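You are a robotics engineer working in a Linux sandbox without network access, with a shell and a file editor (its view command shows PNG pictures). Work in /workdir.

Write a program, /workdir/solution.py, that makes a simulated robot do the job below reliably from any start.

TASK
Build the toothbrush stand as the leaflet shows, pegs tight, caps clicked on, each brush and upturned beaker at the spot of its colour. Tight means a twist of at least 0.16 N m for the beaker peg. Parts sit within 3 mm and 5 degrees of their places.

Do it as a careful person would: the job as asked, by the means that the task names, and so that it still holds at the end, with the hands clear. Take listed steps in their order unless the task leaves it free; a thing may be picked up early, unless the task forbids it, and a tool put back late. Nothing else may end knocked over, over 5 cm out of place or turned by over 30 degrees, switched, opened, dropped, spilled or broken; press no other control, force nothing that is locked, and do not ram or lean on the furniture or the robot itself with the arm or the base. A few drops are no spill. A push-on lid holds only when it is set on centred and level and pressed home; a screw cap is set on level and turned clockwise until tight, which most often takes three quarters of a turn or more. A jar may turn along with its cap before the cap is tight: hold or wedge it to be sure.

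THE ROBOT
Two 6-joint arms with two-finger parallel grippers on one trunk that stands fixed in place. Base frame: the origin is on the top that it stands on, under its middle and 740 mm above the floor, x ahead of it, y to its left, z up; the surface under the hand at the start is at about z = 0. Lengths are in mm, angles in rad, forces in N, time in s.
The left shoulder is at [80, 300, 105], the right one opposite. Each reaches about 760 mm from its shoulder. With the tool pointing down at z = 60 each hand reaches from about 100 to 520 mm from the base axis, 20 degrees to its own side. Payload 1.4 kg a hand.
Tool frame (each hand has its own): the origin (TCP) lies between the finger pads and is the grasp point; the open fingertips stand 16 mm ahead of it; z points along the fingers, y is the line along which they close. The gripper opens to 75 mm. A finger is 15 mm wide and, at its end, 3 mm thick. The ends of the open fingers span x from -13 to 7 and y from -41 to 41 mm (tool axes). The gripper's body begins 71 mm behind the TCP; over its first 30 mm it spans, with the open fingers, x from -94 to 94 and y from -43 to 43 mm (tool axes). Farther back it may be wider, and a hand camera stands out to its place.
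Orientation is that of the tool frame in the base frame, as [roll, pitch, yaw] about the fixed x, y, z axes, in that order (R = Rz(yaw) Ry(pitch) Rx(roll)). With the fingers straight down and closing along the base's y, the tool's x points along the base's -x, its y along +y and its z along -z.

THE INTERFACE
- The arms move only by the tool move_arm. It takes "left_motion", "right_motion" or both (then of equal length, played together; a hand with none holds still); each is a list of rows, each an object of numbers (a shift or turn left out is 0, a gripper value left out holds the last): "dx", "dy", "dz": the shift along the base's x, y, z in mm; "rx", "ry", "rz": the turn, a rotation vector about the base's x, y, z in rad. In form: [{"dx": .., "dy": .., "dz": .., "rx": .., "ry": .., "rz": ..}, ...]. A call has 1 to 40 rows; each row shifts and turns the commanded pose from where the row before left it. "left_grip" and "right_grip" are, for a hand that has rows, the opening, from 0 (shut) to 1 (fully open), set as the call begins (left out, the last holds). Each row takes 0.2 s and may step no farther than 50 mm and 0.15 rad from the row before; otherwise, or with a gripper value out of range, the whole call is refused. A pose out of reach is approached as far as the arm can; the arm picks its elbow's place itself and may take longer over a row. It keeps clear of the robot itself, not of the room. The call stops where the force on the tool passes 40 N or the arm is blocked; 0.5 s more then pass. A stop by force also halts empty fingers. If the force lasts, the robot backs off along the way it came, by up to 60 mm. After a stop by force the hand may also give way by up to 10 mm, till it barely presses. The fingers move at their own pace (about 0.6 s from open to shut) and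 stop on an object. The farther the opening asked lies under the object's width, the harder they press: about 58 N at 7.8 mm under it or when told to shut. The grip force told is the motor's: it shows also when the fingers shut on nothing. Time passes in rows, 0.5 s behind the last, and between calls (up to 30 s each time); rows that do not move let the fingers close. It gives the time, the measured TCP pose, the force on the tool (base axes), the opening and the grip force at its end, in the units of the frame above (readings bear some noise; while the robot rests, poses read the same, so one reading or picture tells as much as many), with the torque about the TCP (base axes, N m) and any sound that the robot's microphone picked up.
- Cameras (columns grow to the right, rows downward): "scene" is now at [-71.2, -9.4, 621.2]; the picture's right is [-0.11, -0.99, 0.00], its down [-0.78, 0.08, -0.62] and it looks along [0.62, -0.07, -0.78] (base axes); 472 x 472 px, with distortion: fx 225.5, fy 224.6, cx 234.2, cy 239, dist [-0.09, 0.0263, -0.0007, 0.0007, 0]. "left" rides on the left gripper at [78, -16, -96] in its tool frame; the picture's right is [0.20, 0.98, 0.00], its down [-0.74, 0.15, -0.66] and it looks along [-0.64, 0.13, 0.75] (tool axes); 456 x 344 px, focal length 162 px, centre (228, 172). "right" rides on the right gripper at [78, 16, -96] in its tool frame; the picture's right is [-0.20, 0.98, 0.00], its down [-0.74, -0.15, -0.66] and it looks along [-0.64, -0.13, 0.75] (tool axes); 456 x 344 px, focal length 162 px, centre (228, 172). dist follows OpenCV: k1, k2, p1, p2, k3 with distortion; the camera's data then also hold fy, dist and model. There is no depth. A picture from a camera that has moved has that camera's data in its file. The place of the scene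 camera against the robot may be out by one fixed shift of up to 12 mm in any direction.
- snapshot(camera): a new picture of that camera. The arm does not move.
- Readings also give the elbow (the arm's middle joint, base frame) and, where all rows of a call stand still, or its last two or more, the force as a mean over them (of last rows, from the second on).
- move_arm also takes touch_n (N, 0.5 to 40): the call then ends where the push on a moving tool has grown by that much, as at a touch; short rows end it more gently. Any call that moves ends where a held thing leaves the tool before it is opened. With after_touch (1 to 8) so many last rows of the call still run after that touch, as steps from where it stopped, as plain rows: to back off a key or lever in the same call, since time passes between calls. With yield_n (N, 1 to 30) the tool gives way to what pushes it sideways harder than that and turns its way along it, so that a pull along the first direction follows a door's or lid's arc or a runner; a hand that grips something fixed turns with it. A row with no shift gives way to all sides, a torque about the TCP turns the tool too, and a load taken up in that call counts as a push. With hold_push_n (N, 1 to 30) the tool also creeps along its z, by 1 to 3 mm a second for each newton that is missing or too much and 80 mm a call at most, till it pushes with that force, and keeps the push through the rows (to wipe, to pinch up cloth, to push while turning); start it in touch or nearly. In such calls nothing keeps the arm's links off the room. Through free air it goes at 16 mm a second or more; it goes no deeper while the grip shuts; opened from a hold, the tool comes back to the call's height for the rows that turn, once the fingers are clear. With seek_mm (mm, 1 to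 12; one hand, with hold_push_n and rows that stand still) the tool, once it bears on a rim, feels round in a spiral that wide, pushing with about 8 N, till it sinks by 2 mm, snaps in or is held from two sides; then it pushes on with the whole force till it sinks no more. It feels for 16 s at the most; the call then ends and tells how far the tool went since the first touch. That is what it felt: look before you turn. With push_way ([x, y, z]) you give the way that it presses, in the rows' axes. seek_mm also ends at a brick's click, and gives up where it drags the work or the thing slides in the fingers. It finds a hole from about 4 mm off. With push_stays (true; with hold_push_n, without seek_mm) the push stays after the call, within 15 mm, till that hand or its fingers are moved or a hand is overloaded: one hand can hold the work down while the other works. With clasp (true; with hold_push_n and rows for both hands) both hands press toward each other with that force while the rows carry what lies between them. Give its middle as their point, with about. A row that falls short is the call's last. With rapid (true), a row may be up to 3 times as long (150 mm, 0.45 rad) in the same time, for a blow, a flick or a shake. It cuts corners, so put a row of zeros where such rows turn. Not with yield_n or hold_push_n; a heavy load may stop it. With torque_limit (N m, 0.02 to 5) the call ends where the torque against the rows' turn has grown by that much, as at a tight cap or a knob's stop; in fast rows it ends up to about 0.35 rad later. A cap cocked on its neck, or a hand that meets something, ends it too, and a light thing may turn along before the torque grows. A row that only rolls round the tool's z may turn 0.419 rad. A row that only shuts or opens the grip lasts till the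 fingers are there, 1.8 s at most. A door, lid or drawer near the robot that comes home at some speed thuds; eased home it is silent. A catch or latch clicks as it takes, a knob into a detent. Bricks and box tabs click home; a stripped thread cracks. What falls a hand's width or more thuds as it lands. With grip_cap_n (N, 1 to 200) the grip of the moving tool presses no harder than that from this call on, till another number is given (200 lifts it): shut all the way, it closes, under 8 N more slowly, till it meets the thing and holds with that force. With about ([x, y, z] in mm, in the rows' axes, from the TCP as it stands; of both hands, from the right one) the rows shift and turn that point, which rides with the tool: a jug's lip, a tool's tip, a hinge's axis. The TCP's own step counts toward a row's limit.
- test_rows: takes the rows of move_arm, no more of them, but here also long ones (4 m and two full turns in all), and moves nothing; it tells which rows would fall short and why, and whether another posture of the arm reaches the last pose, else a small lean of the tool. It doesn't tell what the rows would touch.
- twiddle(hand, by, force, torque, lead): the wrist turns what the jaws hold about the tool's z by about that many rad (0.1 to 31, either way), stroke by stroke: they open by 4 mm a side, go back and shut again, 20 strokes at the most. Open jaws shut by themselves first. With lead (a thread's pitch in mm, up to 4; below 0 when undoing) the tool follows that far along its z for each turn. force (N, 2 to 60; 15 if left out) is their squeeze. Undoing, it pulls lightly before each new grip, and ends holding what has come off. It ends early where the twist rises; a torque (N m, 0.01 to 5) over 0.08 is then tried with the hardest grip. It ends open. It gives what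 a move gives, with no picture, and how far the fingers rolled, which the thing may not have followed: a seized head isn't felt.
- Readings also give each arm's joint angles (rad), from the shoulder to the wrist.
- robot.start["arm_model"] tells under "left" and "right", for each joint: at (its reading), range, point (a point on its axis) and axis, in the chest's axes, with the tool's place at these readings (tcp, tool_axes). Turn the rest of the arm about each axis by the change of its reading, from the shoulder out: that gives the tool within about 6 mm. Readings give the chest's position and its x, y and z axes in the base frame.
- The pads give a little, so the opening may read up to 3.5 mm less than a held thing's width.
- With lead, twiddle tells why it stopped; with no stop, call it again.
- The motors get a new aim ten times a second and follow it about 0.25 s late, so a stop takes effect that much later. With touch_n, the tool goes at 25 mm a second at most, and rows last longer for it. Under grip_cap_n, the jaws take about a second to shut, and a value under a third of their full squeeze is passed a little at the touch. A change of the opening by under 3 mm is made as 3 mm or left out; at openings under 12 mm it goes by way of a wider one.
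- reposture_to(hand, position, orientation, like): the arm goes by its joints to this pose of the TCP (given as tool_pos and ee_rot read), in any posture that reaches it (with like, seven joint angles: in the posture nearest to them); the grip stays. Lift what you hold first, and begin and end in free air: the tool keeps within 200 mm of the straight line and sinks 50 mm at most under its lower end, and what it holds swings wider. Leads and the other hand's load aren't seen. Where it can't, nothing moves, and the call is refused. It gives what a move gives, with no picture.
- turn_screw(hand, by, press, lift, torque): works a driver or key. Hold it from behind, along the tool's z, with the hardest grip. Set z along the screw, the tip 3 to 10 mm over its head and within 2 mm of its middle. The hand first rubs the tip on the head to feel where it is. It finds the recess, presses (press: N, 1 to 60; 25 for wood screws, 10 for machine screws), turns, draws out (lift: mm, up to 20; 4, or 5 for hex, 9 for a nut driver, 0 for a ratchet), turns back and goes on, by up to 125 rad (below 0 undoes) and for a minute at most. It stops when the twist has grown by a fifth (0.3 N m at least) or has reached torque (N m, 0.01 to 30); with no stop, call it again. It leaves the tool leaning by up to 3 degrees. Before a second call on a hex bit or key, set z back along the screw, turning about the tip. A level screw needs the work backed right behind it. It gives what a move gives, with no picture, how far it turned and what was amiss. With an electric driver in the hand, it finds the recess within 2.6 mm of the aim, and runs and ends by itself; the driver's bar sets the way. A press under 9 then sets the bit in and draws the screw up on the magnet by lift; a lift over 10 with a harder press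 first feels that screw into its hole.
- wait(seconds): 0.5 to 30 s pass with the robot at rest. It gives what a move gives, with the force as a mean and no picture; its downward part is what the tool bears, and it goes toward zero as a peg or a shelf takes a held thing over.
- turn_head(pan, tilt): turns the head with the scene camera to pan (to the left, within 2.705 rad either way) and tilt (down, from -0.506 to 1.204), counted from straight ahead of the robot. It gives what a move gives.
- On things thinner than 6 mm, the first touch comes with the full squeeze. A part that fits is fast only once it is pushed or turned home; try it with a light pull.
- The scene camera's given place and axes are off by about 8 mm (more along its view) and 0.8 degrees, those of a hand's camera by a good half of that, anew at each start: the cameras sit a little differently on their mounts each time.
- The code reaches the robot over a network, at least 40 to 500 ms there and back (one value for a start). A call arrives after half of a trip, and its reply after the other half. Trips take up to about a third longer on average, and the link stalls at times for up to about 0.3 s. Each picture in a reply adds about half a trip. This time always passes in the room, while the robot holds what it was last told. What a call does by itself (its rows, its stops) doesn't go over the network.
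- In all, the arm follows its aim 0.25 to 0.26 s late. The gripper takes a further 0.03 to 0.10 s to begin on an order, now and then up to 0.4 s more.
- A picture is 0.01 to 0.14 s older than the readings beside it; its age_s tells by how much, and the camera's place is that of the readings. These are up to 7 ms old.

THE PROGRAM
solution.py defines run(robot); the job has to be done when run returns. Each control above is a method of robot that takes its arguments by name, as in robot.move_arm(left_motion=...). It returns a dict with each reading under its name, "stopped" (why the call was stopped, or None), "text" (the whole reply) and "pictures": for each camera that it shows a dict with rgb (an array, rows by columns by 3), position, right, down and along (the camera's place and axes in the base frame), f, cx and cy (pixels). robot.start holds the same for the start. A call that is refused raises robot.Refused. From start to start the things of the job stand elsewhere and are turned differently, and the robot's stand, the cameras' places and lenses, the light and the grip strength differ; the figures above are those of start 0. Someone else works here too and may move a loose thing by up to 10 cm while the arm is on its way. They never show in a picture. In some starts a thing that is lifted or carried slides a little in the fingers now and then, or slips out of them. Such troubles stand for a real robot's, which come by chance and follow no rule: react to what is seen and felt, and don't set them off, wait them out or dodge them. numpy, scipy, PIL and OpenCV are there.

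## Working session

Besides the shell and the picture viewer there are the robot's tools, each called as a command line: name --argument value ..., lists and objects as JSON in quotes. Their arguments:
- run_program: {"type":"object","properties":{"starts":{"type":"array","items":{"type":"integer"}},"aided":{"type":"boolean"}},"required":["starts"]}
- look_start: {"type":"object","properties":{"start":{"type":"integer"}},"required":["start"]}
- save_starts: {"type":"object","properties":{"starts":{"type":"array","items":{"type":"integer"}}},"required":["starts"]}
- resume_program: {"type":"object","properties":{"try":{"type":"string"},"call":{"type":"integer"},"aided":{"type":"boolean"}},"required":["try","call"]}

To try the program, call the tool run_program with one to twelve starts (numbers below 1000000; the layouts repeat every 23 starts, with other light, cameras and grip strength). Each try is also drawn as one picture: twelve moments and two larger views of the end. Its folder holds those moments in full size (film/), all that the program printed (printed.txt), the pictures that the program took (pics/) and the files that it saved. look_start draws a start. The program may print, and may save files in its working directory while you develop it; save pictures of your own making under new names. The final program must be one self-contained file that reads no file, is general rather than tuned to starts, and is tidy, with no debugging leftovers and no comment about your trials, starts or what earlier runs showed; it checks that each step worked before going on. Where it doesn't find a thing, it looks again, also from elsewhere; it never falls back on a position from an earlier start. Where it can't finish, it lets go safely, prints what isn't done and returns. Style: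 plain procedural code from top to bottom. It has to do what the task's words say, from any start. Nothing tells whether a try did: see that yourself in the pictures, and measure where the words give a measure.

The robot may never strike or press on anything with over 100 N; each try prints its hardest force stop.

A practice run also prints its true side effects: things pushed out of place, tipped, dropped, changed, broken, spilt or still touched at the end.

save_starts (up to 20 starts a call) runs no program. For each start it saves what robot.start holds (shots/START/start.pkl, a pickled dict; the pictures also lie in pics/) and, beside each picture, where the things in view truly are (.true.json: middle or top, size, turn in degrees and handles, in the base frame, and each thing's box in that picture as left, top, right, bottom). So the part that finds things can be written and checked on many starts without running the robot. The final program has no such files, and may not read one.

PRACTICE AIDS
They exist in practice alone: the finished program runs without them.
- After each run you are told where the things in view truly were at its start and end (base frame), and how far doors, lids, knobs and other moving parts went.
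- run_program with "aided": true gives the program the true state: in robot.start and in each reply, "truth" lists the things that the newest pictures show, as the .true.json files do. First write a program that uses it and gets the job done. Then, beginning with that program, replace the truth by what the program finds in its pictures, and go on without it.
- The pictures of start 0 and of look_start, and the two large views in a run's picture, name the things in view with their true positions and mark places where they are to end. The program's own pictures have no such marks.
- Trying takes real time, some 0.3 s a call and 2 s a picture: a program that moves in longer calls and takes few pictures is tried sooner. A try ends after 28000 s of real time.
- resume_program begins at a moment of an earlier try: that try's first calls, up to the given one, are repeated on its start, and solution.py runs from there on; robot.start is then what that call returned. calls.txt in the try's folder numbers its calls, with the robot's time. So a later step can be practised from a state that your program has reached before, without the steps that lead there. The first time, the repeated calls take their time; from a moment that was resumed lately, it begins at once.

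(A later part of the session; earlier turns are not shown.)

```bash
cd /workdir; for r in 032_start105 029_start60 028_start9 026_start2; do echo "--- $r"; grep -B9 -A7 "slipped out" runs/$r/log.txt | grep -v "checkpoint" | cut -c1-170; done
```

```text
--- 032_start105
#249  look scene foot8/0 leaf9/1 rack9/0 hold7/0 post10/0 brus9/0 brus10/0 brus9/0 brus9/1 brid8/1 dish9/0 beak10/0 beak9/1 peg7/2 peg7/0 cap10/0 cap9/0
move peg white right tilt 0 cost 8.3 [ 261. -198.   20.] t=489
#253  look right foot9/0 leaf10/0 post9/0 brid10/1 dish9/0 peg7/2 cap9/1
#255  look right foot9/0 leaf10/0 post10/0 brid10/1 dish9/0 peg8/1 cap9/1
    reach [ 0.3 -0.4 -1.2]
    gap 34.5 54.9
#259  look right foot9/0 leaf9/0 post9/0 brid10/1 dish9/0 peg6/1 cap8/1
    held [ 0.94  -0.141 -0.589  0.002 -0.003  0.   ] 34.5
      #260 move_arm stopped in row 29 (right hand): the held thing left the tool; the commanded pose is now the measured one ['stopped in row 29 (right hand): the held th
Setback: the peg slipped out of the fingers
#262  look scene foot9/0 leaf8/1 rack8/0 hold9/0 post9/0 post8/0 brus8/0 brid8/0 dish10/0 beak9/1 beak10/0 peg8/0 cap10/0 cap10/0
#264  look right foot9/1 rack9/2 post7/0 brus9/1 brus!8/0 brus9/0 dish10/0 beak9/0 beak9/0 peg7/3
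#265  look scene foot9/0 leaf9/1 rack9/0 hold9/0 post9/0 post!6/0 brus9/0 brus9/1 brus9/1 brid8/0 dish10/0 beak9/0 beak10/1 peg7/5 peg7/0 cap10/0 cap10/0
move peg white right tilt 0 cost 11.2 [ 261. -198.   20.] t=534
#268    shifted peg [-1.68  0.49  1.37 -0.01 -0.01 -0.  ]
  look right foot9/2 leaf9/0 rack9/1 brus10/0 brus8/0 brus8/0 brid9/1 beak9/0 beak9/0 peg8/2 cap10/0
--- 029_start60
#118  look scene foot9/1 leaf10/1 rack10/0 post10/0 post8/1 brus9/0 brus9/0 brus8/0 brus9/0 dish9/0 beak10/0 beak9/1 cap10/0 cap10/0
move bridge wood right tilt 0 cost 6.7 [ 255. -105.  101.] t=269
#121  look right foot10/1 leaf9/0 brid9/0
#123  look right leaf10/0 brid9/0
    reach [-1.  -0.4 -1.6]
    gap 33.2 59.7
#127  look right foot10/1 leaf10/0 brid9/1
    held [-0.755  0.403 -1.799  0.006 -0.001 -0.001] 33.2
      #128 move_arm stopped in row 7 (right hand): the held thing left the tool; the commanded pose is now the measured one ['stopped in row 7 (right hand): the held thin
Setback: the bridge slipped out of the fingers
#130  look scene foot9/0 leaf8/1 hold9/0 post9/0 post8/0 brid9/0 dish9/0 beak10/0 peg8/0 peg8/0 cap10/0 cap10/0
move bridge wood right tilt 15 cost 6.9 [ 255. -105.  101.] t=300
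#132  look right foot9/1 leaf10/1 hold8/0 post9/1 brid9/0 dish7/1
#134    shifted foot [-0.84 -0.21 -0.24 -0.02  0.    0.01]
  look right foot9/1 leaf10/0 hold6/0 brid9/1 dish!6/2
    reach [-1.6  1.8 -1. ]
    gap 33.0 59.5
#138  look right foot9/0 leaf10/0 hold7/0 brid8/1 dish!5/3
    held [-1.152  0.339 -1.765  0.01  -0.008 -0.003] 33.0
      #139 move_arm stopped in row 6 (right hand): the held thing left the tool; the commanded pose is now the measured one ['stopped in row 6 (right hand): the held thin
Setback: the bridge slipped out of the fingers
#141  look scene foot9/2 leaf8/1 rack10/0 hold8/0 post8/1 post9/0 brus8/0 brus9/0 brid9/0 dish9/0 peg8/0 peg9/0 cap10/0 cap10/0
move bridge wood right tilt 0 cost 7.3 [ 257. -105.  100.] t=321
#143    shifted post [ 0.62  0.97  0.24  0.02 -0.01 -0.07]
  look right foot9/3 leaf10/0 post9/1 post9/2 brid9/0 dish8/3
#145    shifted dish [ 0.95 -0.08 -0.37 -0.03 -0.   -0.  ]
  look right foot9/2 leaf!5/0 post8/1 post9/1 brid9/0 dish7/1
--- 028_start9
#293  look left foot8/2 leaf10/0 peg8/2
#295  look left foot8/1 leaf10/0 hold9/0 peg8/0
    reach [ 1.6  0.1 -4.3]
    reach [ 0.8  0.9 -2.8]
    reach [ 0.8  0.9 -0.4]
    gap 34.4 60.2
#303  look left foot7/1 leaf9/0 hold10/1 peg8/2
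    held [ 1.282  0.027 -0.955 -0.017  0.004 -0.   ] 34.4
      #304 move_arm stopped in row 7 (left hand): the held thing left the tool; the commanded pose is now the measured one ['stopped in row 7 (left hand): the held thing 
Setback: the peg slipped out of the fingers
#306  look scene foot8/1 leaf10/0 rack8/0 hold10/0 brus8/0 brus7/0 brus8/1 brus7/0 brid8/1 beak8/1 beak9/0 peg6/1 cap9/0
move peg white left tilt 0 cost 8.3 [ 88. 101.  22.] t=615
#308  look left foot10/1 leaf10/0 hold9/1 peg!8/0 peg8/1
#310  look left foot9/1 leaf10/0 hold6/0 post10/0 peg9/0 peg8/0
    reach [ 3.6 -0.3 -2.3]
    reach [ 0.7 -0.5 -4.2]
--- 026_start2
move peg white left tilt -45 cost 15.1 [240. 280.   0.] t=368
#194    shifted peg [-0.01 -1.42 -0.74 -0.   -0.01  0.01]
  look left foot8/1 leaf9/0 hold7/0 peg9/1 peg9/0
#196  look left foot8/1 leaf9/0 hold7/0 peg8/1 peg9/0
    reach [0.9 0.5 0.6]
    gap 10.9 52.6
#200  look left foot10/1 leaf9/0 hold8/0 peg6/1
    held [ 1.076  0.285  0.351 -0.01   0.003 -0.008] 10.9
      #201 move_arm stopped in row 27 (left hand): the held thing left the tool; the commanded pose is now the measured one ['stopped in row 27 (left hand): the held thin
Setback: the peg slipped out of the fingers
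#203  look scene foot9/0 leaf9/1 rack9/0 hold8/0 brus8/0 brus7/0 brus8/0 brus8/0 brid9/0 dish10/0 beak10/0 beak10/0 peg8/0 peg9/0 cap10/0 cap10/0
move peg white left tilt 75 cost 21.2 [309. 204.  14.] t=396
#205  look left foot9/0 leaf10/0 hold9/1 peg9/1 peg10/1
#207  look left hold9/1 peg9/1 peg!8/0
    reach [ 0.7 -1.1  1. ]
    gap 10.6 52.6
```

```bash
cd /workdir; cp -r src v/src_bak9; python dev/build.py setbacks=15; df -h /workdir | tail -1; du -sh runs
```

```text
/dev/vda        252G  6.7G   75G   9% /
4.5G	runs
```

run_program --starts '[110,111,112,113,114,115,116,117,118,119,120,121]'

```text
start 110: the program ran to its end; ended at 2004 s after 834 calls; force stops 0; side effects: none; picture: runs/034_start110/film.png
truly, at the start (base frame, mm): drip dish middle [388.0, 57.0, 10.0], turned 135.0 degrees; brush bridge middle [422.0, -157.0, 6.0], turned -111.0 degrees; bamboo post middle [378.0, 243.0, 65.0], turned -90.0 degrees; bamboo post middle [378.0, 187.0, 65.0], turned -90.0 degrees; green beaker middle [222.0, -486.0, 43.0], turned 76.0 degrees; orange beaker middle [223.0, -314.0, 43.0], turned -94.0 degrees; red toothbrush middle [365.0, -355.0, 97.0], turned -90.0 degrees; yellow toothbrush middle [362.0, -437.0, 97.0], turned -96.0 degrees; pink toothbrush middle [365.0, -315.0, 97.0], turned -90.0 degrees; black toothbrush middle [365.0, -395.0, 97.0], turned -90.0 degrees; post cap middle [170.0, 216.0, 9.0], turned -23.0 degrees; beaker peg middle [168.0, 311.0, 16.0], turned 66.0 degrees; post cap middle [298.0, 158.0, 9.0], turned 76.0 degrees; beaker peg middle [409.0, 360.0, 16.0], turned -50.0 degrees; leaflet middle [622.0, 32.0, 133.0], turned -93.0 degrees; mouthwash bottle middle [703.0, 470.0, 107.0], turned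 -95.0 degrees
truly, at the end (base frame, mm): drip dish middle [258.0, -60.0, 24.0], turned 90.0 degrees; brush bridge middle [258.0, -60.0, 106.0], turned -90.0 degrees; bamboo post middle [258.0, -146.0, 65.0], turned 179.0 degrees; bamboo post middle [258.0, 26.0, 65.0], turned -90.0 degrees; green beaker middle [258.0, 85.0, 76.0], turned -138.0 degrees; orange beaker middle [258.0, -205.0, 76.0], turned 27.0 degrees; red toothbrush middle [254.0, -6.0, 110.0], turned -89.0 degrees; yellow toothbrush middle [255.0, -42.0, 110.0], turned -93.0 degrees; pink toothbrush middle [254.0, -78.0, 110.0], turned -90.0 degrees; black toothbrush middle [253.0, -113.0, 110.0], turned -90.0 degrees; post cap middle [258.0, -146.0, 121.0], turned -138.0 degrees; post cap middle [258.0, 26.0, 121.0], turned 10.0 degrees
truly, parts that move: shower gel bottle flip lid turns from 0 (shut) to 150 (open) degrees: -0 at the start, -0 to -0 on the way, -0 at the end
st 6.7 [252. -64. 101.] t=260
moved bridge [ 415. -160.    6.] [396. -66.   6.]
Setback: the bridge lies elsewhere than thought
move bridge wood right tilt 15 cost 6.9 [252. -64. 100.] t=284
placed bridge wood [-0.4 -0.7 -0.3] 0.007 yaw 3.14 q 0.98 t=352
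move cap dark left tilt 0 cost 7.4 [253.  21. 112.] t=352
Setback: the cap does not go in
Setback: the cap does not go in
moved foot [252. -64.  12.] [257. -67.  11.]
move cap dark left tilt 0 cost 7.5 [252.  22. 113.] t=690
clicked True -2.6
move cap dark right tilt 30 cost 8.7 [ 251. -150.  113.] t=739
clicked True 0.0
move peg white right tilt -52 cost 17.2 [  90. -140.    0.] t=794
move peg white right tilt 0 cost 8.3 [ 249. -209.   21.] t=855
move peg white left tilt 60 cost 14.9 [150. -50.   0.] t=1052
move peg white left tilt 0 cost 8.5 [253.  81.  20.] t=1113
move beaker orange right tilt 7 cost 7.4 [ 250. -210.   33.] t=1302
placed beaker orange [-0.   0.1  0.4] 0.008 yaw 0.00 q 0.95 t=1378
move beaker green right tilt 22 cost 7.7 [253.  81.  33.] t=1386
placed beaker green [ 0.1 -0.2  0.3] 0.008 yaw 2.36 q 0.98 t=1459
move brush yellow right tilt 52 cost 8.4 [252. -46.  18.] t=1468
placed brush yellow [-1.2 -0.3 -0.2] 0.015 yaw -0.08 q 0.86 t=1566
move brush red right tilt 68 cost 11.1 [252. -10.  17.] t=1573
placed brush red [-2.1 -2.3 -0.3] 0.037 yaw -0.06 q 0.91 t=1651
placed brush red [-2.3 -1.8 -0.4] 0.037 yaw -0.05 q 0.97 t=1669
Setback: the brush does not sit right
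move brush dark right tilt 30 cost 7.7 [ 251. -118.   17.] t=1669
placed brush dark [-1.5  0.6 -0. ] 0.003 yaw -0.00 q 0.84 t=1751
move brush red left tilt 60 cost 11.9 [252. -10.  17.] t=1758
placed brush red [-2.  -2.4 -0.1] 0.047 yaw 0.04 q 0.91 t=1808
placed brush red [-1.6 -2.6 -0.1] 0.046 yaw 0.04 q 0.95 t=1827
Setback: the brush does not sit right
move brush red left tilt 68 cost 12.7 [252. -10.  17.] t=1827
placed brush red [-0.6  0.4 -0.2] 0.004 yaw 0.02 q 0.92 t=1873
move brush pink right tilt 68 cost 10.6 [251. -82.  17.] t=1882
placed brush pink [-0.5  0.4 -0.3] 0.003 yaw -0.05 q 0.86 t=1969
placed beaker green [-0.1 -0.7  0.6] 0.005 yaw 2.29 q 0.94 t=1999
placed beaker orange [-0.1  0.2  0.6] 0.006 yaw 0.01 q 0.94 t=1999
placed brush red [-0.5  0.7 -1.5] 0.010 yaw -0.02 q 0.90 t=1999
placed brush yellow [ 1.2  0.5 -1.8] 0.015 yaw -0.10 q 0.86 t=1999
placed brush pink [-1.  -0.3 -0.3] 0.007 yaw -0.07 q 0.81 t=1999
placed brush dark [-1.4  0.5 -1. ] 0.008 yaw -0.03 q 0.97 t=1999
The stand is built.
END t=2004 cpu=210

start 111: the program ran to its end; ended at 1287 s after 600 calls; force stops 0; side effects: none; picture: runs/034_start111/film.png
truly, at the start (base frame, mm): drip dish middle [258.0, 263.0, 10.0], turned 70.0 degrees; brush bridge middle [377.0, -69.0, 6.0], turned -141.0 degrees; bamboo post middle [328.0, 193.0, 65.0], turned -90.0 degrees; bamboo post middle [328.0, 137.0, 65.0], turned -90.0 degrees; green beaker middle [170.0, -501.0, 43.0], turned -165.0 degrees; orange beaker middle [159.0, -399.0, 43.0], turned -118.0 degrees; red toothbrush middle [315.0, -405.0, 97.0], turned -90.0 degrees; yellow toothbrush middle [315.0, -485.0, 97.0], turned -90.0 degrees; pink toothbrush middle [315.0, -365.0, 97.0], turned -90.0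 degrees; black toothbrush middle [315.0, -445.0, 97.0], turned -90.0 degrees; post cap middle [92.0, 48.0, 9.0], turned -129.0 degrees; beaker peg middle [170.0, 372.0, 16.0], turned -102.0 degrees; post cap middle [164.0, 213.0, 9.0], turned 158.0 degrees; beaker peg middle [390.0, 361.0, 16.0], turned 109.0 degrees; mouthwash bottle middle [653.0, 420.0, 107.0], turned -95.0 degrees; shower gel bottle middle [653.0, -640.0, 88.0], turned -85.0 degrees
truly, at the end (base frame, mm): drip dish middle [208.0, -110.0, 24.0], turned -90.0 degrees; brush bridge middle [208.0, -110.0, 106.0], turned -90.0 degrees; bamboo post middle [208.0, -196.0, 65.0], turned -90.0 degrees; bamboo post middle [208.0, -24.0, 65.0], turned -90.0 degrees; green beaker middle [208.0, 35.0, 76.0], turned -23.0 degrees; orange beaker middle [208.0, -254.0, 76.0], turned 0.0 degrees; red toothbrush middle [204.0, -56.0, 110.0], turned -89.0 degrees; yellow toothbrush middle [203.0, -91.0, 110.0], turned -93.0 degrees; pink toothbrush middle [205.0, -127.0, 110.0], turned -92.0 degrees; black toothbrush middle [203.0, -164.0, 110.0], turned -90.0 degrees; post cap middle [208.0, -196.0, 121.0], turned -169.0 degrees; post cap middle [208.0, -24.0, 121.0], turned 160.0 degrees; lid middle [653.0, 420.0, 202.0], turned -95.0 degrees; stand foot middle [208.0, -110.0, 16.0], turned -90.0 degrees; mouthwash bottle middle [653.0, 420.0, 107.0], turned -95.0 degrees
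truly, parts that move: shower gel bottle flip lid turns from 0 (shut) to 150 (open) degrees: -0 at the start, -0 to -0 on the way, -0 at the end
back 529.074906127975
move dish white left tilt 0 cost 7.3 [ 203. -111.   14.] t=72
placed dish white [-0.1  0.3 -0.1] 0.008 yaw -3.14 q 0.98 t=118
move post wood left tilt 0 cost 5.6 [203. -25.   8.] t=118
placed post wood [-0.1  0.2  0.4] 0.004 yaw -0.00 q 0.95 t=157
move post wood left tilt 30 cost 6.0 [ 203. -197.    7.] t=157
moved peg [383. 368.  16.] [386. 360.  16.]
placed post wood [ 0.6 -0.4 -0.4] 0.008 yaw -0.00 q 0.94 t=199
move bridge wood right tilt 0 cost 6.6 [ 203. -111.  101.] t=199
placed bridge wood [-0.4 -0.6 -0.1] 0.004 yaw 3.14 q 0.97 t=239
move cap dark left tilt -7 cost 7.5 [203. -25. 113.] t=239
clicked True -2.3
move cap dark right tilt -7 cost 7.4 [ 203. -197.  113.] t=286
clicked True -2.5
move peg white left tilt 60 cost 14.5 [ 360. -230.    0.] t=327
moved brush [ 311. -365.   94.] [ 313. -364.   94.]
move peg white right tilt 0 cost 8.2 [203.  35.  21.] t=381
move peg white left tilt 60 cost 14.5 [ 390. -260.    0.] t=553
move peg white right tilt 0 cost 8.2 [ 203. -256.   20.] t=606
move beaker green right tilt 7 cost 7.3 [203.  34.  33.] t=782
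placed beaker green [ 0.6 -0.1  0.3] 0.007 yaw 2.63 q 0.88 t=838
move beaker orange right tilt 15 cost 9.2 [ 203. -256.   32.] t=847
placed beaker orange [0.2 0.1 0.3] 0.005 yaw -2.61 q 0.99 t=904
move brush red right tilt 38 cost 20.7 [203. -57.  18.] t=911
placed brush red [-0.6  0.4 -0. ] 0.007 yaw -0.05 q 0.93 t=974
move brush yellow right tilt 68 cost 10.0 [203. -93.  18.] t=980
placed brush yellow [-1.6  0.2 -0.3] 0.003 yaw -0.10 q 0.92 t=1057
move brush dark right tilt 30 cost 7.8 [ 203. -165.   18.] t=1064
placed brush dark [-1.7  0.3 -0. ] 0.005 yaw -0.01 q 0.87 t=1133
move brush pink right tilt 68 cost 14.9 [ 203. -128.   18.] t=1140
Setback: out of the right arm's reach
Setback: out of the right arm's reach
move brush pink right tilt 68 cost 17.1 [ 203. -128.   18.] t=1194
placed brush pink [-0.3  1.5 -0.4] 0.014 yaw -0.05 q 0.89 t=1252
placed beaker green [ 0.7 -0.   0.4] 0.007 yaw 2.60 q 0.94 t=1281
placed beaker orange [0.2 0.5 0.7] 0.008 yaw -2.60 q 0.98 t=1281
placed brush red [-0.4  0.  -1.7] 0.008 yaw -0.00 q 0.85 t=1281
placed brush yellow [-1.2  0.6 -1.1] 0.011 yaw -0.04 q 0.89 t=1281
placed brush pink [-0.6  1.3 -0.5] 0.013 yaw -0.05 q 0.86 t=1281
placed brush dark [-1.6  0.3 -1.3] 0.007 yaw -0.00 q 0.91 t=1281
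The stand is built.
END t=1287 cpu=159

start 112: the program ran to its end; ended at 1369 s after 613 calls; force stops 0; side effects: none; picture: runs/034_start112/film.png
truly, at the start (base frame, mm): drip dish middle [455.0, -53.0, 10.0], turned -65.0 degrees; brush bridge middle [359.0, -199.0, 6.0], turned -86.0 degrees; bamboo post middle [378.0, 193.0, 65.0], turned -90.0 degrees; bamboo post middle [378.0, 137.0, 65.0], turned -90.0 degrees; green beaker middle [242.0, -504.0, 43.0], turned 94.0 degrees; orange beaker middle [194.0, -374.0, 43.0], turned -180.0 degrees; red toothbrush middle [365.0, -405.0, 97.0], turned -90.0 degrees; yellow toothbrush middle [367.0, -483.0, 97.0], turned -75.0 degrees; pink toothbrush middle [365.0, -365.0, 97.0], turned -90.0 degrees; black toothbrush middle [365.0, -445.0, 97.0], turned -90.0 degrees; post cap middle [331.0, 58.0, 9.0], turned -177.0 degrees; beaker peg middle [181.0, 204.0, 16.0], turned 163.0 degrees; post cap middle [433.0, 126.0, 9.0], turned -133.0 degrees; beaker peg middle [408.0, 296.0, 16.0], turned -170.0 degrees; mouthwash bottle middle [703.0, 420.0, 107.0], turned -95.0 degrees; leaflet middle [636.0, -30.0, 133.0], turned -86.0 degrees
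truly, at the end (base frame, mm): drip dish middle [257.0, -111.0, 24.0], turned -90.0 degrees; brush bridge middle [258.0, -110.0, 106.0], turned -90.0 degrees; bamboo post middle [258.0, -196.0, 65.0], turned -90.0 degrees; bamboo post middle [258.0, -24.0, 65.0], turned -90.0 degrees; green beaker middle [257.0, 35.0, 76.0], turned -147.0 degrees; orange beaker middle [258.0, -254.0, 76.0], turned 134.0 degrees; red toothbrush middle [254.0, -55.0, 110.0], turned -90.0 degrees; yellow toothbrush middle [254.0, -92.0, 110.0], turned -89.0 degrees; pink toothbrush middle [254.0, -129.0, 110.0], turned -90.0 degrees; black toothbrush middle [253.0, -166.0, 110.0], turned -90.0 degrees; post cap middle [258.0, -196.0, 121.0], turned 178.0 degrees; post cap middle [258.0, -24.0, 121.0], turned -142.0 degrees; lid middle [703.0, 420.0, 202.0], turned -95.0 degrees
truly, parts that move: shower gel bottle flip lid turns from 0 (shut) to 150 (open) degrees: -0 at the start, -0 to -0 on the way, -0 at the end
back 526.6458955215844
move dish white right tilt -7 cost 7.3 [ 256. -110.   15.] t=68
placed dish white [0.5 0.5 0.4] 0.002 yaw -3.14 q 0.95 t=112
move post wood left tilt 0 cost 5.6 [256. -24.   8.] t=112
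placed post wood [-0.1  0.2  0. ] 0.006 yaw -0.00 q 0.96 t=167
move post wood left tilt 30 cost 6.0 [ 256. -195.    8.] t=167
placed post wood [ 0.3 -0.2  0.1] 0.012 yaw 0.00 q 0.93 t=209
move bridge wood right tilt 0 cost 6.7 [ 255. -110.  100.] t=209
placed bridge wood [ 0.8 -0.3 -0.5] 0.002 yaw 0.00 q 0.98 t=254
move cap dark left tilt 0 cost 7.4 [255. -24. 113.] t=254
clicked True -2.4
move cap dark right tilt 0 cost 7.5 [ 256. -196.  113.] t=333
clicked True -2.2
move peg white left tilt 75 cost 15.6 [150. -50.   0.] t=376
move peg white right tilt 0 cost 8.1 [ 257. -255.   20.] t=432
moved peg [178. 205.  17.] [179. 215.  16.]
moved peg [179. 215.  16.] [178. 206.  16.]
move peg white left tilt 60 cost 14.8 [150. -50.   0.] t=625
move peg white left tilt 0 cost 8.5 [255.  35.  21.] t=680
move beaker green right tilt 15 cost 7.4 [255.  35.  33.] t=852
placed beaker green [0.1 0.  0.4] 0.007 yaw 1.30 q 0.93 t=920
move beaker orange right tilt -30 cost 7.4 [ 256. -255.   32.] t=928
placed beaker orange [-1.5  2.5 -0. ] 0.019 yaw -1.04 q 0.99 t=994
placed beaker orange [0.7 0.9 0.6] 0.011 yaw -1.04 q 0.98 t=1014
move brush red right tilt 68 cost 10.6 [255. -56.  18.] t=1021
placed brush red [-0.4  0.7 -0.4] 0.007 yaw -0.01 q 0.96 t=1095
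move brush yellow right tilt 68 cost 9.5 [255. -92.  18.] t=1101
placed brush yellow [-1.1  0.7 -0.6] 0.001 yaw -0.04 q 0.93 t=1181
move brush dark right tilt 30 cost 7.7 [ 256. -164.   18.] t=1188
placed brush dark [-1.6 -1.2 -0.1] 0.003 yaw -0.05 q 0.95 t=1249
move brush pink right tilt 68 cost 9.9 [ 256. -128.   18.] t=1258
placed brush pink [-0.3 -0.7 -0.3] 0.002 yaw 0.02 q 0.89 t=1334
placed beaker green [-0.3 -0.4  0.6] 0.013 yaw 1.32 q 0.98 t=1364
placed beaker orange [0.3 1.4 0.8] 0.013 yaw -1.02 q 0.97 t=1364
placed brush red [-0.2  0.9 -2.1] 0.008 yaw -0.01 q 1.00 t=1364
placed brush yellow [-0.6  0.4 -2. ] 0.008 yaw -0.03 q 0.88 t=1364
placed brush pink [-0.6 -0.8 -0.4] 0.005 yaw -0.00 q 0.82 t=1364
placed brush dark [-1.2 -1.5 -1.2] 0.006 yaw 0.01 q 0.86 t=1364
The stand is built.
END t=1369 cpu=166

start 113: the program ran to its end; ended at 1599 s after 660 calls; force stops 0; side effects: none; picture: runs/034_start113/film.png
truly, at the start (base frame, mm): drip dish middle [130.0, -47.0, 10.0], turned -128.0 degrees; brush bridge middle [422.0, -123.0, 6.0], turned 78.0 degrees; bamboo post middle [378.0, 193.0, 65.0], turned -90.0 degrees; bamboo post middle [378.0, 137.0, 65.0], turned -90.0 degrees; green beaker middle [200.0, -500.0, 43.0], turned 11.0 degrees; orange beaker middle [178.0, -389.0, 43.0], turned 142.0 degrees; red toothbrush middle [365.0, -405.0, 97.0], turned -90.0 degrees; yellow toothbrush middle [362.0, -483.0, 96.0], turned -108.0 degrees; pink toothbrush middle [365.0, -365.0, 97.0], turned -90.0 degrees; black toothbrush middle [365.0, -445.0, 97.0], turned -90.0 degrees; post cap middle [215.0, 121.0, 9.0], turned 126.0 degrees; beaker peg middle [197.0, 311.0, 16.0], turned 142.0 degrees; post cap middle [169.0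, 67.0, 9.0], turned -166.0 degrees; beaker peg middle [283.0, 178.0, 16.0], turned 173.0 degrees; mouthwash bottle middle [703.0, 420.0, 107.0], turned -95.0 degrees; lid middle [703.0, 420.0, 202.0], turned -95.0 degrees
truly, at the end (base frame, mm): drip dish middle [258.0, -110.0, 24.0], turned -90.0 degrees; brush bridge middle [258.0, -110.0, 106.0], turned 90.0 degrees; bamboo post middle [258.0, -196.0, 65.0], turned 180.0 degrees; bamboo post middle [258.0, -24.0, 65.0], turned -90.0 degrees; green beaker middle [257.0, 35.0, 76.0], turned 140.0 degrees; orange beaker middle [258.0, -255.0, 76.0], turned 110.0 degrees; red toothbrush middle [254.0, -57.0, 110.0], turned -90.0 degrees; yellow toothbrush middle [255.0, -92.0, 110.0], turned -91.0 degrees; pink toothbrush middle [257.0, -127.0, 110.0], turned -89.0 degrees; black toothbrush middle [253.0, -164.0, 110.0], turned -90.0 degrees; post cap middle [258.0, -196.0, 121.0], turned 126.0 degrees; post cap middle [258.0, -24.0, 121.0], turned 148.0 degrees; beaker peg middle [258.0, -255.0, 68.0], turned -12.0 degrees; stand foot middle [258.0, -110.0, 16.0], turned -90.0 degrees
truly, parts that move: shower gel bottle flip lid turns from 0 (shut) to 150 (open) degrees: -0 at the start, -0 to -0 on the way, -0 at the end
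0.   0.2 -0.2] 0.003 yaw -1.57 q 0.98 t=270
move bridge wood right tilt 0 cost 6.6 [ 251. -112.  101.] t=270
placed bridge wood [-0.1  0.3 -0.6] 0.001 yaw -0.00 q 0.97 t=318
move cap dark right tilt 0 cost 7.4 [ 250. -198.  112.] t=318
clicked True -2.2
move cap dark right tilt 0 cost 7.4 [252. -26. 113.] t=377
clicked True -2.5
move peg white left tilt 75 cost 15.3 [ 450. -170.    0.] t=420
move peg white right tilt 0 cost 8.1 [ 250. -257.   20.] t=476
move peg white left tilt 60 cost 14.4 [150. -20.   0.] t=696
move peg white right tilt 0 cost 8.2 [252.  33.  21.] t=751
move beaker green right tilt 7 cost 7.2 [252.  34.  33.] t=942
placed beaker green [-0.9 -0.2  0.5] 0.004 yaw 1.04 q 0.95 t=1015
move beaker orange right tilt -22 cost 7.4 [ 250. -257.   32.] t=1021
placed beaker orange [ 0.5 -0.1 -0.1] 0.023 yaw 0.78 q 0.96 t=1079
move brush red right tilt 68 cost 10.8 [251. -58.  18.] t=1087
placed brush red [-0.8 -0.9 -0.2] 0.004 yaw -0.03 q 0.94 t=1173
move brush yellow right tilt 68 cost 9.5 [250. -94.  17.] t=1182
placed brush yellow [-0.2  0.  -0.5] 0.005 yaw -0.03 q 0.96 t=1260
move brush dark right tilt 30 cost 7.8 [ 250. -165.   17.] t=1267
placed brush dark [-2.   0.1 -0.2] 0.006 yaw -0.01 q 0.89 t=1341
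move brush pink right tilt 68 cost 11.3 [ 251. -130.   17.] t=1350
placed brush pink [-3.1  1.6 -0.6] 0.033 yaw 0.02 q 0.90 t=1416
placed brush pink [-3.   1.9 -0.6] 0.031 yaw 0.01 q 0.67 t=1436
Setback: the brush does not sit right
move brush pink right tilt 68 cost 15.3 [ 251. -129.   17.] t=1436
placed brush pink [-2.3  1.8 -0.4] 0.036 yaw -0.04 q 0.91 t=1480
placed brush pink [-2.5  1.8 -0.4] 0.035 yaw -0.03 q 0.88 t=1500
Setback: the brush does not sit right
move brush pink left tilt 68 cost 15.5 [ 251. -130.   17.] t=1500
placed brush pink [-4.8 -0.3 -0.3] 0.006 yaw -0.05 q 0.92 t=1533
placed brush pink [-3.6  0.2 -0.3] 0.011 yaw -0.01 q 0.92 t=1538
Setback: the brush does not sit right
move brush pink left tilt 68 cost 15.1 [ 251. -130.   17.] t=1538
placed brush pink [-3.   0.5 -0. ] 0.004 yaw -0.00 q 0.83 t=1577
placed beaker green [-0.7 -0.5  0.7] 0.003 yaw 1.01 q 1.00 t=1593
placed beaker orange [ 0.3 -0.2  0.9] 0.007 yaw 0.79 q 0.97 t=1593
placed brush red [-0.1 -1.1 -2.4] 0.004 yaw -0.02 q 1.00 t=1593
placed brush yellow [ 1.   0.1 -2.7] 0.004 yaw -0.05 q 0.90 t=1593
placed brush pink [ 2.5  1.1 -0.3] 0.008 yaw -0.02 q 0.91 t=1593
placed brush dark [-1.2 -0.5 -2.8] 0.003 yaw 0.01 q 0.91 t=1593
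The stand is built.
END t=1599 cpu=180

start 114: the program ran to its end; ended at 1779 s after 838 calls; force stops 0; side effects: none; picture: runs/034_start114/film.png
truly, at the start (base frame, mm): drip dish middle [382.0, 185.0, 10.0], turned -148.0 degrees; brush bridge middle [263.0, -54.0, 6.0], turned 58.0 degrees; bamboo post middle [510.0, 329.0, 65.0], turned -135.0 degrees; bamboo post middle [470.0, 289.0, 65.0], turned -135.0 degrees; green beaker middle [-128.0, 24.0, 43.0], turned -15.0 degrees; orange beaker middle [-60.0, 91.0, 43.0], turned 76.0 degrees; red toothbrush middle [78.0, -85.0, 97.0], turned -135.0 degrees; yellow toothbrush middle [21.0, -141.0, 97.0], turned -135.0 degrees; pink toothbrush middle [106.0, -57.0, 97.0], turned -135.0 degrees; black toothbrush middle [49.0, -113.0, 97.0], turned -135.0 degrees; post cap middle [271.0, 427.0, 9.0], turned 0.0 degrees; beaker peg middle [524.0, 417.0, 16.0], turned -7.0 degrees; post cap middle [440.0, 350.0, 9.0], turned -29.0 degrees; beaker peg middle [696.0, 341.0, 16.0], turned 111.0 degrees; shower gel bottle middle [151.0, -490.0, 88.0], turned -130.0 degrees; leaflet middle [545.0, -11.0, 133.0], turned -132.0 degrees
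truly, at the end (base frame, mm): drip dish middle [210.0, 200.0, 24.0], turned -135.0 degrees; brush bridge middle [210.0, 201.0, 106.0], turned -135.0 degrees; bamboo post middle [149.0, 140.0, 65.0], turned -135.0 degrees; green beaker middle [313.0, 302.0, 76.0], turned -60.0 degrees; orange beaker middle [107.0, 96.0, 76.0], turned 151.0 degrees; red toothbrush middle [246.0, 242.0, 110.0], turned -136.0 degrees; yellow toothbrush middle [221.0, 218.0, 110.0], turned -141.0 degrees; pink toothbrush middle [192.0, 190.0, 110.0], turned -137.0 degrees; black toothbrush middle [169.0, 167.0, 110.0], turned -134.0 degrees; post cap middle [149.0, 140.0, 121.0], turned -94.0 degrees; post cap middle [271.0, 261.0, 121.0], turned -38.0 degrees; shower gel bottle flip lid middle [150.0, -490.0, 180.0], turned to -0.0 degrees (shut 0.0, open 150.0); shower gel bottle middle [151.0, -490.0, 88.0], turned -130.0 degrees; stand foot middle [210.0, 200.0, 16.0], turned -135.0 degrees
truly, parts that move: shower gel bottle flip lid turns from 0 (shut) to 150 (open) degrees: -0 at the start, -0 to -0 on the way, -0 at the end
. -59.   5.] t=1310
move brush dark right tilt 60 cost 10.3 [165. 162.  17.] t=1366
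placed brush dark [-0.2  0.  -0.1] 0.014 yaw 0.01 q 0.85 t=1434
move brush yellow left tilt -15 cost 17.3 [103. -59.   5.] t=1434
move brush yellow right tilt 68 cost 11.2 [216. 214.  17.] t=1496
placed brush yellow [-3.  -2.  -0.1] 0.052 yaw 0.03 q 0.87 t=1572
placed brush yellow [-1.4 -5.3 -0.1] 0.049 yaw 0.00 q 0.79 t=1577
Setback: the brush does not sit right
move brush yellow right tilt 75 cost 16.6 [216. 214.  17.] t=1577
placed brush yellow [ 0.7  2.7 -0.1] 0.024 yaw 0.06 q 0.91 t=1623
placed brush yellow [ 0.4  1.8 -0.1] 0.004 yaw 0.02 q 0.93 t=1629
placed beaker green [-0.1 -0.8  0.9] 0.006 yaw -0.02 q 0.94 t=1634
placed beaker orange [-0.5 -1.2  1. ] 0.004 yaw -0.80 q 0.92 t=1634
placed brush red [ 1.3 -1.  -1.2] 0.019 yaw -0.03 q 0.88 t=1634
placed brush yellow [ 0.7  2.3 -0.1] 0.006 yaw 0.02 q 0.89 t=1634
placed brush pink [-0.9  0.4 -0.8] 0.011 yaw -0.14 q 0.75 t=1634
placed brush pink [-0.6 -1.2 -0.8] 0.010 yaw -0.13 q 0.91 t=1638
Setback: the brush does not sit right
move brush pink right tilt 68 cost 14.0 [190. 188.  17.] t=1638
placed brush pink [ 0.1 -0.3 -0.1] 0.025 yaw 0.16 q 0.70 t=1687
placed brush pink [-0.4 -0.8 -0.1] 0.024 yaw 0.16 q 0.86 t=1690
Setback: the brush does not sit right
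move brush pink right tilt 68 cost 14.1 [190. 188.  17.] t=1690
placed brush pink [-1.9 -0.9 -0.1] 0.022 yaw 0.01 q 0.77 t=1736
placed beaker green [ 0.2 -0.7  1. ] 0.012 yaw -0.04 q 0.96 t=1740
placed beaker orange [-0.2 -1.3  1.1] 0.006 yaw -0.80 q 0.77 t=1740
placed brush red [ 0.2  1.2 -1.4] 0.007 yaw 0.03 q 0.89 t=1740
placed brush yellow [ 0.2  2.2 -0.5] 0.012 yaw 0.08 q 0.94 t=1740
placed brush pink [-2.3 -1.3 -0.2] 0.018 yaw -0.01 q 0.75 t=1740
placed brush dark [-1.5  0.2 -1.2] 0.006 yaw -0.22 q 0.98 t=1740
placed brush dark [-1.8 -0.9 -1.2] 0.006 yaw -0.19 q 0.90 t=1744
Setback: the brush does not sit right
move brush dark right tilt 60 cost 12.4 [165. 163.  17.] t=1744
placed brush dark [-0.9 -0.9 -0.1] 0.023 yaw -0.03 q 0.97 t=1768
placed beaker green [ 0.2 -0.6  1. ] 0.011 yaw -0.04 q 1.00 t=1772
placed beaker orange [-0.3 -1.2  1.1] 0.038 yaw -0.79 q 0.86 t=1772
placed brush red [ 0.1  1.  -1.4] 0.012 yaw -0.00 q 0.89 t=1772
placed brush yellow [-0.2  1.6 -0.6] 0.017 yaw -0.00 q 0.94 t=1772
placed brush pink [-2.8  0.3 -0.5] 0.010 yaw -0.08 q 0.78 t=1772
placed brush dark [ 0.   0.4 -0.2] 0.024 yaw -0.05 q 1.00 t=1772
The stand is built.
END t=1779 cpu=264

start 115: the program ran to its end; ended at 1407 s after 624 calls; force stops 0; side effects: none; picture: runs/034_start115/film.png
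truly, at the start (base frame, mm): drip dish middle [486.0, 249.0, 10.0], turned 94.0 degrees; brush bridge middle [436.0, -156.0, 6.0], turned 128.0 degrees; bamboo post middle [378.0, 243.0, 65.0], turned -90.0 degrees; bamboo post middle [378.0, 187.0, 65.0], turned -90.0 degrees; green beaker middle [374.0, -525.0, 43.0], turned -119.0 degrees; orange beaker middle [231.0, -334.0, 43.0], turned 126.0 degrees; red toothbrush middle [365.0, -355.0, 97.0], turned -90.0 degrees; yellow toothbrush middle [365.0, -435.0, 97.0], turned -90.0 degrees; pink toothbrush middle [365.0, -315.0, 97.0], turned -90.0 degrees; black toothbrush middle [365.0, -395.0, 97.0], turned -90.0 degrees; post cap middle [132.0, 37.0, 9.0], turned 167.0 degrees; beaker peg middle [163.0, 344.0, 16.0], turned 74.0 degrees; post cap middle [181.0, 238.0, 9.0], turned 179.0 degrees; beaker peg middle [375.0, 317.0, 16.0], turned -45.0 degrees; mouthwash bottle middle [703.0, 470.0, 107.0], turned -95.0 degrees; lid middle [703.0, 470.0, 202.0], turned -95.0 degrees
truly, at the end (base frame, mm): drip dish middle [258.0, -61.0, 24.0], turned 90.0 degrees; brush bridge middle [257.0, -60.0, 106.0], turned -90.0 degrees; bamboo post middle [258.0, -147.0, 65.0], turned 179.0 degrees; bamboo post middle [258.0, 25.0, 65.0], turned -90.0 degrees; green beaker middle [258.0, 85.0, 76.0], turned -176.0 degrees; orange beaker middle [259.0, -205.0, 76.0], turned 128.0 degrees; red toothbrush middle [253.0, -7.0, 110.0], turned -89.0 degrees; yellow toothbrush middle [254.0, -43.0, 110.0], turned -91.0 degrees; pink toothbrush middle [256.0, -79.0, 110.0], turned -89.0 degrees; black toothbrush middle [253.0, -115.0, 110.0], turned -88.0 degrees; post cap middle [258.0, -147.0, 121.0], turned 132.0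 degrees; post cap middle [258.0, 25.0, 121.0], turned -9.0 degrees
truly, parts that move: shower gel bottle flip lid turns from 0 (shut) to 150 (open) degrees: -0 at the start, -0 to -0 on the way, -0 at the end
626539
moved peg [121. 319.  16.] [162. 346.  16.]
move dish white left tilt 0 cost 7.3 [258. -61.  15.] t=89
placed dish white [ 0.2 -0.4  0.1] 0.008 yaw 3.14 q 0.94 t=152
move post wood left tilt 0 cost 5.7 [258.  25.   8.] t=152
moved peg [376. 316.  16.] [376. 316.  16.]
placed post wood [-0.  -0.1  0.2] 0.004 yaw -0.02 q 0.94 t=189
move post wood left tilt 22 cost 5.9 [ 258. -147.    8.] t=189
placed post wood [ 0.1  0.  -0.1] 0.005 yaw -1.57 q 0.93 t=235
move bridge wood right tilt 0 cost 6.7 [258. -61. 101.] t=235
placed bridge wood [ 0.1 -0.7 -0.2] 0.004 yaw -0.00 q 0.94 t=278
move cap dark right tilt 0 cost 7.4 [ 258. -147.  113.] t=278
clicked True -2.8
move cap dark left tilt -7 cost 7.5 [258.  25. 113.] t=346
clicked True -2.0
move peg white left tilt 52 cost 14.9 [150. -20.   0.] t=397
move peg white right tilt 0 cost 8.3 [ 258. -206.   21.] t=457
move peg white left tilt -52 cost 16.6 [270. 340.   0.] t=655
move peg white left tilt 0 cost 8.4 [258.  84.  21.] t=707
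move beaker orange right tilt -22 cost 7.3 [ 258. -207.   33.] t=876
placed beaker orange [0.7 0.8 0.6] 0.007 yaw -1.83 q 0.93 t=930
move beaker green right tilt -30 cost 7.8 [258.  84.  33.] t=937
placed beaker green [-0.2  0.4 -0. ] 0.017 yaw 0.78 q 0.86 t=989
move brush red right tilt 68 cost 10.5 [258.  -7.  18.] t=989
placed brush red [-1.4  0.1 -0.2] 0.002 yaw -0.04 q 0.86 t=1069
move brush yellow right tilt 68 cost 9.4 [258. -43.  18.] t=1076
placed brush yellow [-0.8 -1.5 -0.2] 0.005 yaw -0.05 q 0.93 t=1142
move brush dark right tilt 30 cost 7.7 [ 258. -115.   17.] t=1148
placed brush dark [-1.9 -0.2  0. ] 0.006 yaw 0.02 q 0.92 t=1232
move brush pink right tilt 68 cost 11.2 [258. -79.  17.] t=1239
placed brush pink [-2.6  2.6 -0.2] 0.035 yaw -0.08 q 0.86 t=1319
placed brush pink [-2.9  2.3 -0.3] 0.037 yaw -0.05 q 0.85 t=1329
Setback: the brush does not sit right
move brush pink left tilt 68 cost 16.5 [258. -79.  17.] t=1329
placed brush pink [-4.1 -0.7 -0.2] 0.014 yaw -0.01 q 0.89 t=1377
placed brush pink [-0.9  0.8 -0.3] 0.013 yaw -0.02 q 0.80 t=1388
placed beaker green [ 0.8 -0.3  0.6] 0.015 yaw 0.82 q 0.88 t=1402
placed beaker orange [1.2 0.8 0.7] 0.006 yaw -1.82 q 0.97 t=1402
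placed brush red [-1.  -0.3 -1.5] 0.006 yaw -0.01 q 0.75 t=1402
placed brush yellow [-0.4 -1.4 -1.6] 0.011 yaw -0.06 q 0.64 t=1402
placed brush pink [ 1.7 -0.5 -0.5] 0.009 yaw -0.03 q 0.75 t=1402
placed brush dark [-1.1 -0.6 -1.7] 0.001 yaw 0.03 q 0.93 t=1402
The stand is built.
END t=1407 cpu=165

start 116: the program ran to its end; ended at 1500 s after 719 calls; force stops 0; side effects: none; picture: runs/034_start116/film.png
truly, at the start (base frame, mm): drip dish middle [450.0, 70.0, 10.0], turned 63.0 degrees; brush bridge middle [450.0, -171.0, 6.0], turned -60.0 degrees; bamboo post middle [378.0, 193.0, 65.0], turned -90.0 degrees; bamboo post middle [378.0, 137.0, 65.0], turned -90.0 degrees; green beaker middle [293.0, -606.0, 43.0], turned -120.0 degrees; orange beaker middle [216.0, -361.0, 43.0], turned -138.0 degrees; red toothbrush middle [365.0, -405.0, 97.0], turned -90.0 degrees; yellow toothbrush middle [365.0, -485.0, 97.0], turned -90.0 degrees; pink toothbrush middle [365.0, -365.0, 97.0], turned -90.0 degrees; black toothbrush middle [365.0, -445.0, 97.0], turned -90.0 degrees; post cap middle [284.0, 155.0, 9.0], turned -88.0 degrees; beaker peg middle [205.0, 370.0, 16.0], turned -170.0 degrees; post cap middle [143.0, 222.0, 9.0], turned -115.0 degrees; beaker peg middle [325.0, 313.0, 16.0], turned -108.0 degrees; mouthwash bottle middle [703.0, 420.0, 107.0], turned -95.0 degrees; lid middle [703.0, 420.0, 202.0], turned -95.0 degrees
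truly, at the end (base frame, mm): drip dish middle [259.0, -110.0, 24.0], turned 90.0 degrees; brush bridge middle [259.0, -110.0, 106.0], turned 90.0 degrees; bamboo post middle [259.0, -196.0, 65.0], turned 180.0 degrees; bamboo post middle [259.0, -24.0, 65.0], turned -90.0 degrees; green beaker middle [258.0, 35.0, 76.0], turned -5.0 degrees; orange beaker middle [258.0, -256.0, 76.0], turned -145.0 degrees; red toothbrush middle [256.0, -55.0, 110.0], turned -90.0 degrees; yellow toothbrush middle [255.0, -91.0, 110.0], turned -94.0 degrees; pink toothbrush middle [255.0, -128.0, 110.0], turned -91.0 degrees; black toothbrush middle [255.0, -164.0, 110.0], turned -88.0 degrees; post cap middle [259.0, -24.0, 121.0], turned -8.0 degrees; post cap middle [259.0, -195.0, 121.0], turned 73.0 degrees; stand foot middle [258.0, -110.0, 16.0], turned -90.0 degrees
truly, parts that move: shower gel bottle flip lid turns from 0 (shut) to 150 (open) degrees: -0 at the start, -0 to -0 on the way, -0 at the end
eft tilt -30 cost 14.2 [120.  70.   0.] t=320
move cap dark right tilt 0 cost 7.4 [ 259. -201.  113.] t=358
clicked True -2.8
move peg white left tilt 60 cost 14.9 [ 150. -110.    0.] t=409
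move peg white right tilt 0 cost 8.1 [ 259. -259.   21.] t=459
move peg white left tilt 52 cost 14.7 [150. -80.   0.] t=644
move peg white left tilt 0 cost 8.5 [258.  32.  21.] t=695
move beaker green right tilt 15 cost 7.4 [258.  32.  33.] t=866
placed beaker green [-0.2 -0.2  0.4] 0.002 yaw 1.32 q 0.89 t=916
move beaker orange right tilt -30 cost 7.4 [ 258. -259.   33.] t=921
placed beaker orange [ 0.3  0.6 -0.1] 0.022 yaw -0.51 q 0.89 t=969
move brush red right tilt 68 cost 10.3 [258. -59.  18.] t=976
placed brush red [ 0.3  0.6 -0.4] 0.000 yaw -0.05 q 0.92 t=1060
move brush yellow right tilt 68 cost 9.3 [258. -95.  18.] t=1065
placed brush yellow [-1.8  1.2 -0.5] 0.011 yaw -0.04 q 0.90 t=1126
move brush dark right tilt 30 cost 7.7 [ 258. -168.   18.] t=1132
placed brush dark [-0.3  0.2 -0. ] 0.008 yaw -0.01 q 0.94 t=1229
move brush pink right tilt 68 cost 10.1 [ 259. -131.   18.] t=1236
placed brush pink [-3.8  0.6 -0.2] 0.012 yaw -0.03 q 0.93 t=1293
placed brush pink [-3.2  1.9 -0.3] 0.010 yaw -0.03 q 0.84 t=1311
Setback: the brush does not sit right
move brush pink left tilt 68 cost 13.5 [ 258. -132.   18.] t=1311
placed brush pink [-4.2  0.7 -0.2] 0.006 yaw -0.04 q 0.87 t=1359
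placed brush pink [-3.8  1.6 -0.3] 0.019 yaw -0.04 q 0.93 t=1362
Setback: the brush does not sit right
move brush pink right tilt 68 cost 13.6 [ 258. -132.   18.] t=1362
placed brush pink [-0.7  0.4 -0.3] 0.002 yaw -0.06 q 0.91 t=1404
placed beaker green [ 0.  -0.2  0.7] 0.002 yaw 1.32 q 0.91 t=1432
placed beaker orange [ 2.1 -0.2  0.7] 0.010 yaw -0.47 q 0.97 t=1432
placed beaker orange [2.6 0.1 0.7] 0.011 yaw -0.47 q 0.99 t=1434
Setback: the beaker does not sit right
move beaker orange right tilt 7 cost 9.3 [ 259. -259.   32.] t=1434
placed beaker orange [ 0.1 -1.1  0.4] 0.004 yaw 0.00 q 0.95 t=1467
placed beaker green [ 0.  -0.5  0.7] 0.004 yaw 1.35 q 0.86 t=1492
placed beaker orange [ 0.2 -1.   0.3] 0.002 yaw 0.03 q 0.95 t=1492
placed brush red [ 1.4  0.9 -2.4] 0.006 yaw -0.02 q 0.80 t=1492
placed brush yellow [ 0.   1.  -2.3] 0.014 yaw -0.12 q 0.69 t=1492
placed brush yellow [ 0.3  0.9 -2.3] 0.020 yaw -0.11 q 0.75 t=1496
placed brush pink [-0.2  0.3 -0.7] 0.007 yaw -0.02 q 0.88 t=1496
placed brush dark [ 0.4 -0.  -2.4] 0.006 yaw 0.02 q 0.88 t=1496
The stand is built.
END t=1500 cpu=199

start 117: the program ran to its end; ended at 1479 s after 711 calls; force stops 0; side effects: none; picture: runs/034_start117/film.png
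truly, at the start (base frame, mm): drip dish middle [156.0, 55.0, 10.0], turned 87.0 degrees; brush bridge middle [388.0, 27.0, 6.0], turned 60.0 degrees; bamboo post middle [378.0, 243.0, 65.0], turned -90.0 degrees; bamboo post middle [378.0, 187.0, 65.0], turned -90.0 degrees; green beaker middle [340.0, -513.0, 43.0], turned -80.0 degrees; orange beaker middle [151.0, -228.0, 43.0], turned 4.0 degrees; red toothbrush middle [365.0, -355.0, 97.0], turned -90.0 degrees; yellow toothbrush middle [364.0, -432.0, 97.0], turned -105.0 degrees; pink toothbrush middle [365.0, -315.0, 97.0], turned -90.0 degrees; black toothbrush middle [365.0, -395.0, 97.0], turned -90.0 degrees; post cap middle [318.0, 180.0, 9.0], turned 40.0 degrees; beaker peg middle [300.0, 259.0, 16.0], turned 50.0 degrees; post cap middle [125.0, 158.0, 9.0], turned 66.0 degrees; beaker peg middle [425.0, 337.0, 16.0], turned -144.0 degrees; mouthwash bottle middle [703.0, 470.0, 107.0], turned -95.0 degrees; lid middle [703.0, 470.0, 202.0], turned -95.0 degrees
truly, at the end (base frame, mm): drip dish middle [258.0, -61.0, 24.0], turned 90.0 degrees; brush bridge middle [258.0, -61.0, 106.0], turned 90.0 degrees; bamboo post middle [258.0, -146.0, 65.0], turned -180.0 degrees; bamboo post middle [258.0, 26.0, 65.0], turned -90.0 degrees; green beaker middle [258.0, 84.0, 76.0], turned -149.0 degrees; orange beaker middle [259.0, -206.0, 76.0], turned 172.0 degrees; red toothbrush middle [254.0, -7.0, 110.0], turned -89.0 degrees; yellow toothbrush middle [253.0, -43.0, 110.0], turned -93.0 degrees; pink toothbrush middle [254.0, -79.0, 110.0], turned -89.0 degrees; black toothbrush middle [253.0, -114.0, 110.0], turned -90.0 degrees; post cap middle [258.0, 26.0, 121.0], turned -45.0 degrees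; post cap middle [258.0, -146.0, 121.0], turned 136.0 degrees
truly, parts that move: shower gel bottle flip lid turns from 0 (shut) to 150 (open) degrees: -0 at the start, -0 to -0 on the way, -0 at the end
2 yaw 0.01 q 0.88 t=182
move post wood left tilt 22 cost 5.9 [ 250. -146.    7.] t=182
placed post wood [ 0.  -0.4 -0.2] 0.004 yaw -1.57 q 1.00 t=223
move bridge wood left tilt 7 cost 6.8 [250. -60. 101.] t=223
placed bridge wood [0.2 1.4 0.4] 0.009 yaw 0.00 q 0.97 t=255
move cap dark left tilt 0 cost 7.4 [250.  26. 113.] t=255
clicked True -2.1
move cap dark left tilt 30 cost 8.2 [ 250. -146.  113.] t=301
Setback: the fingers did not close on the cap
move cap dark right tilt 22 cost 8.2 [ 250. -147.  113.] t=328
Setback: the fingers did not close on the cap
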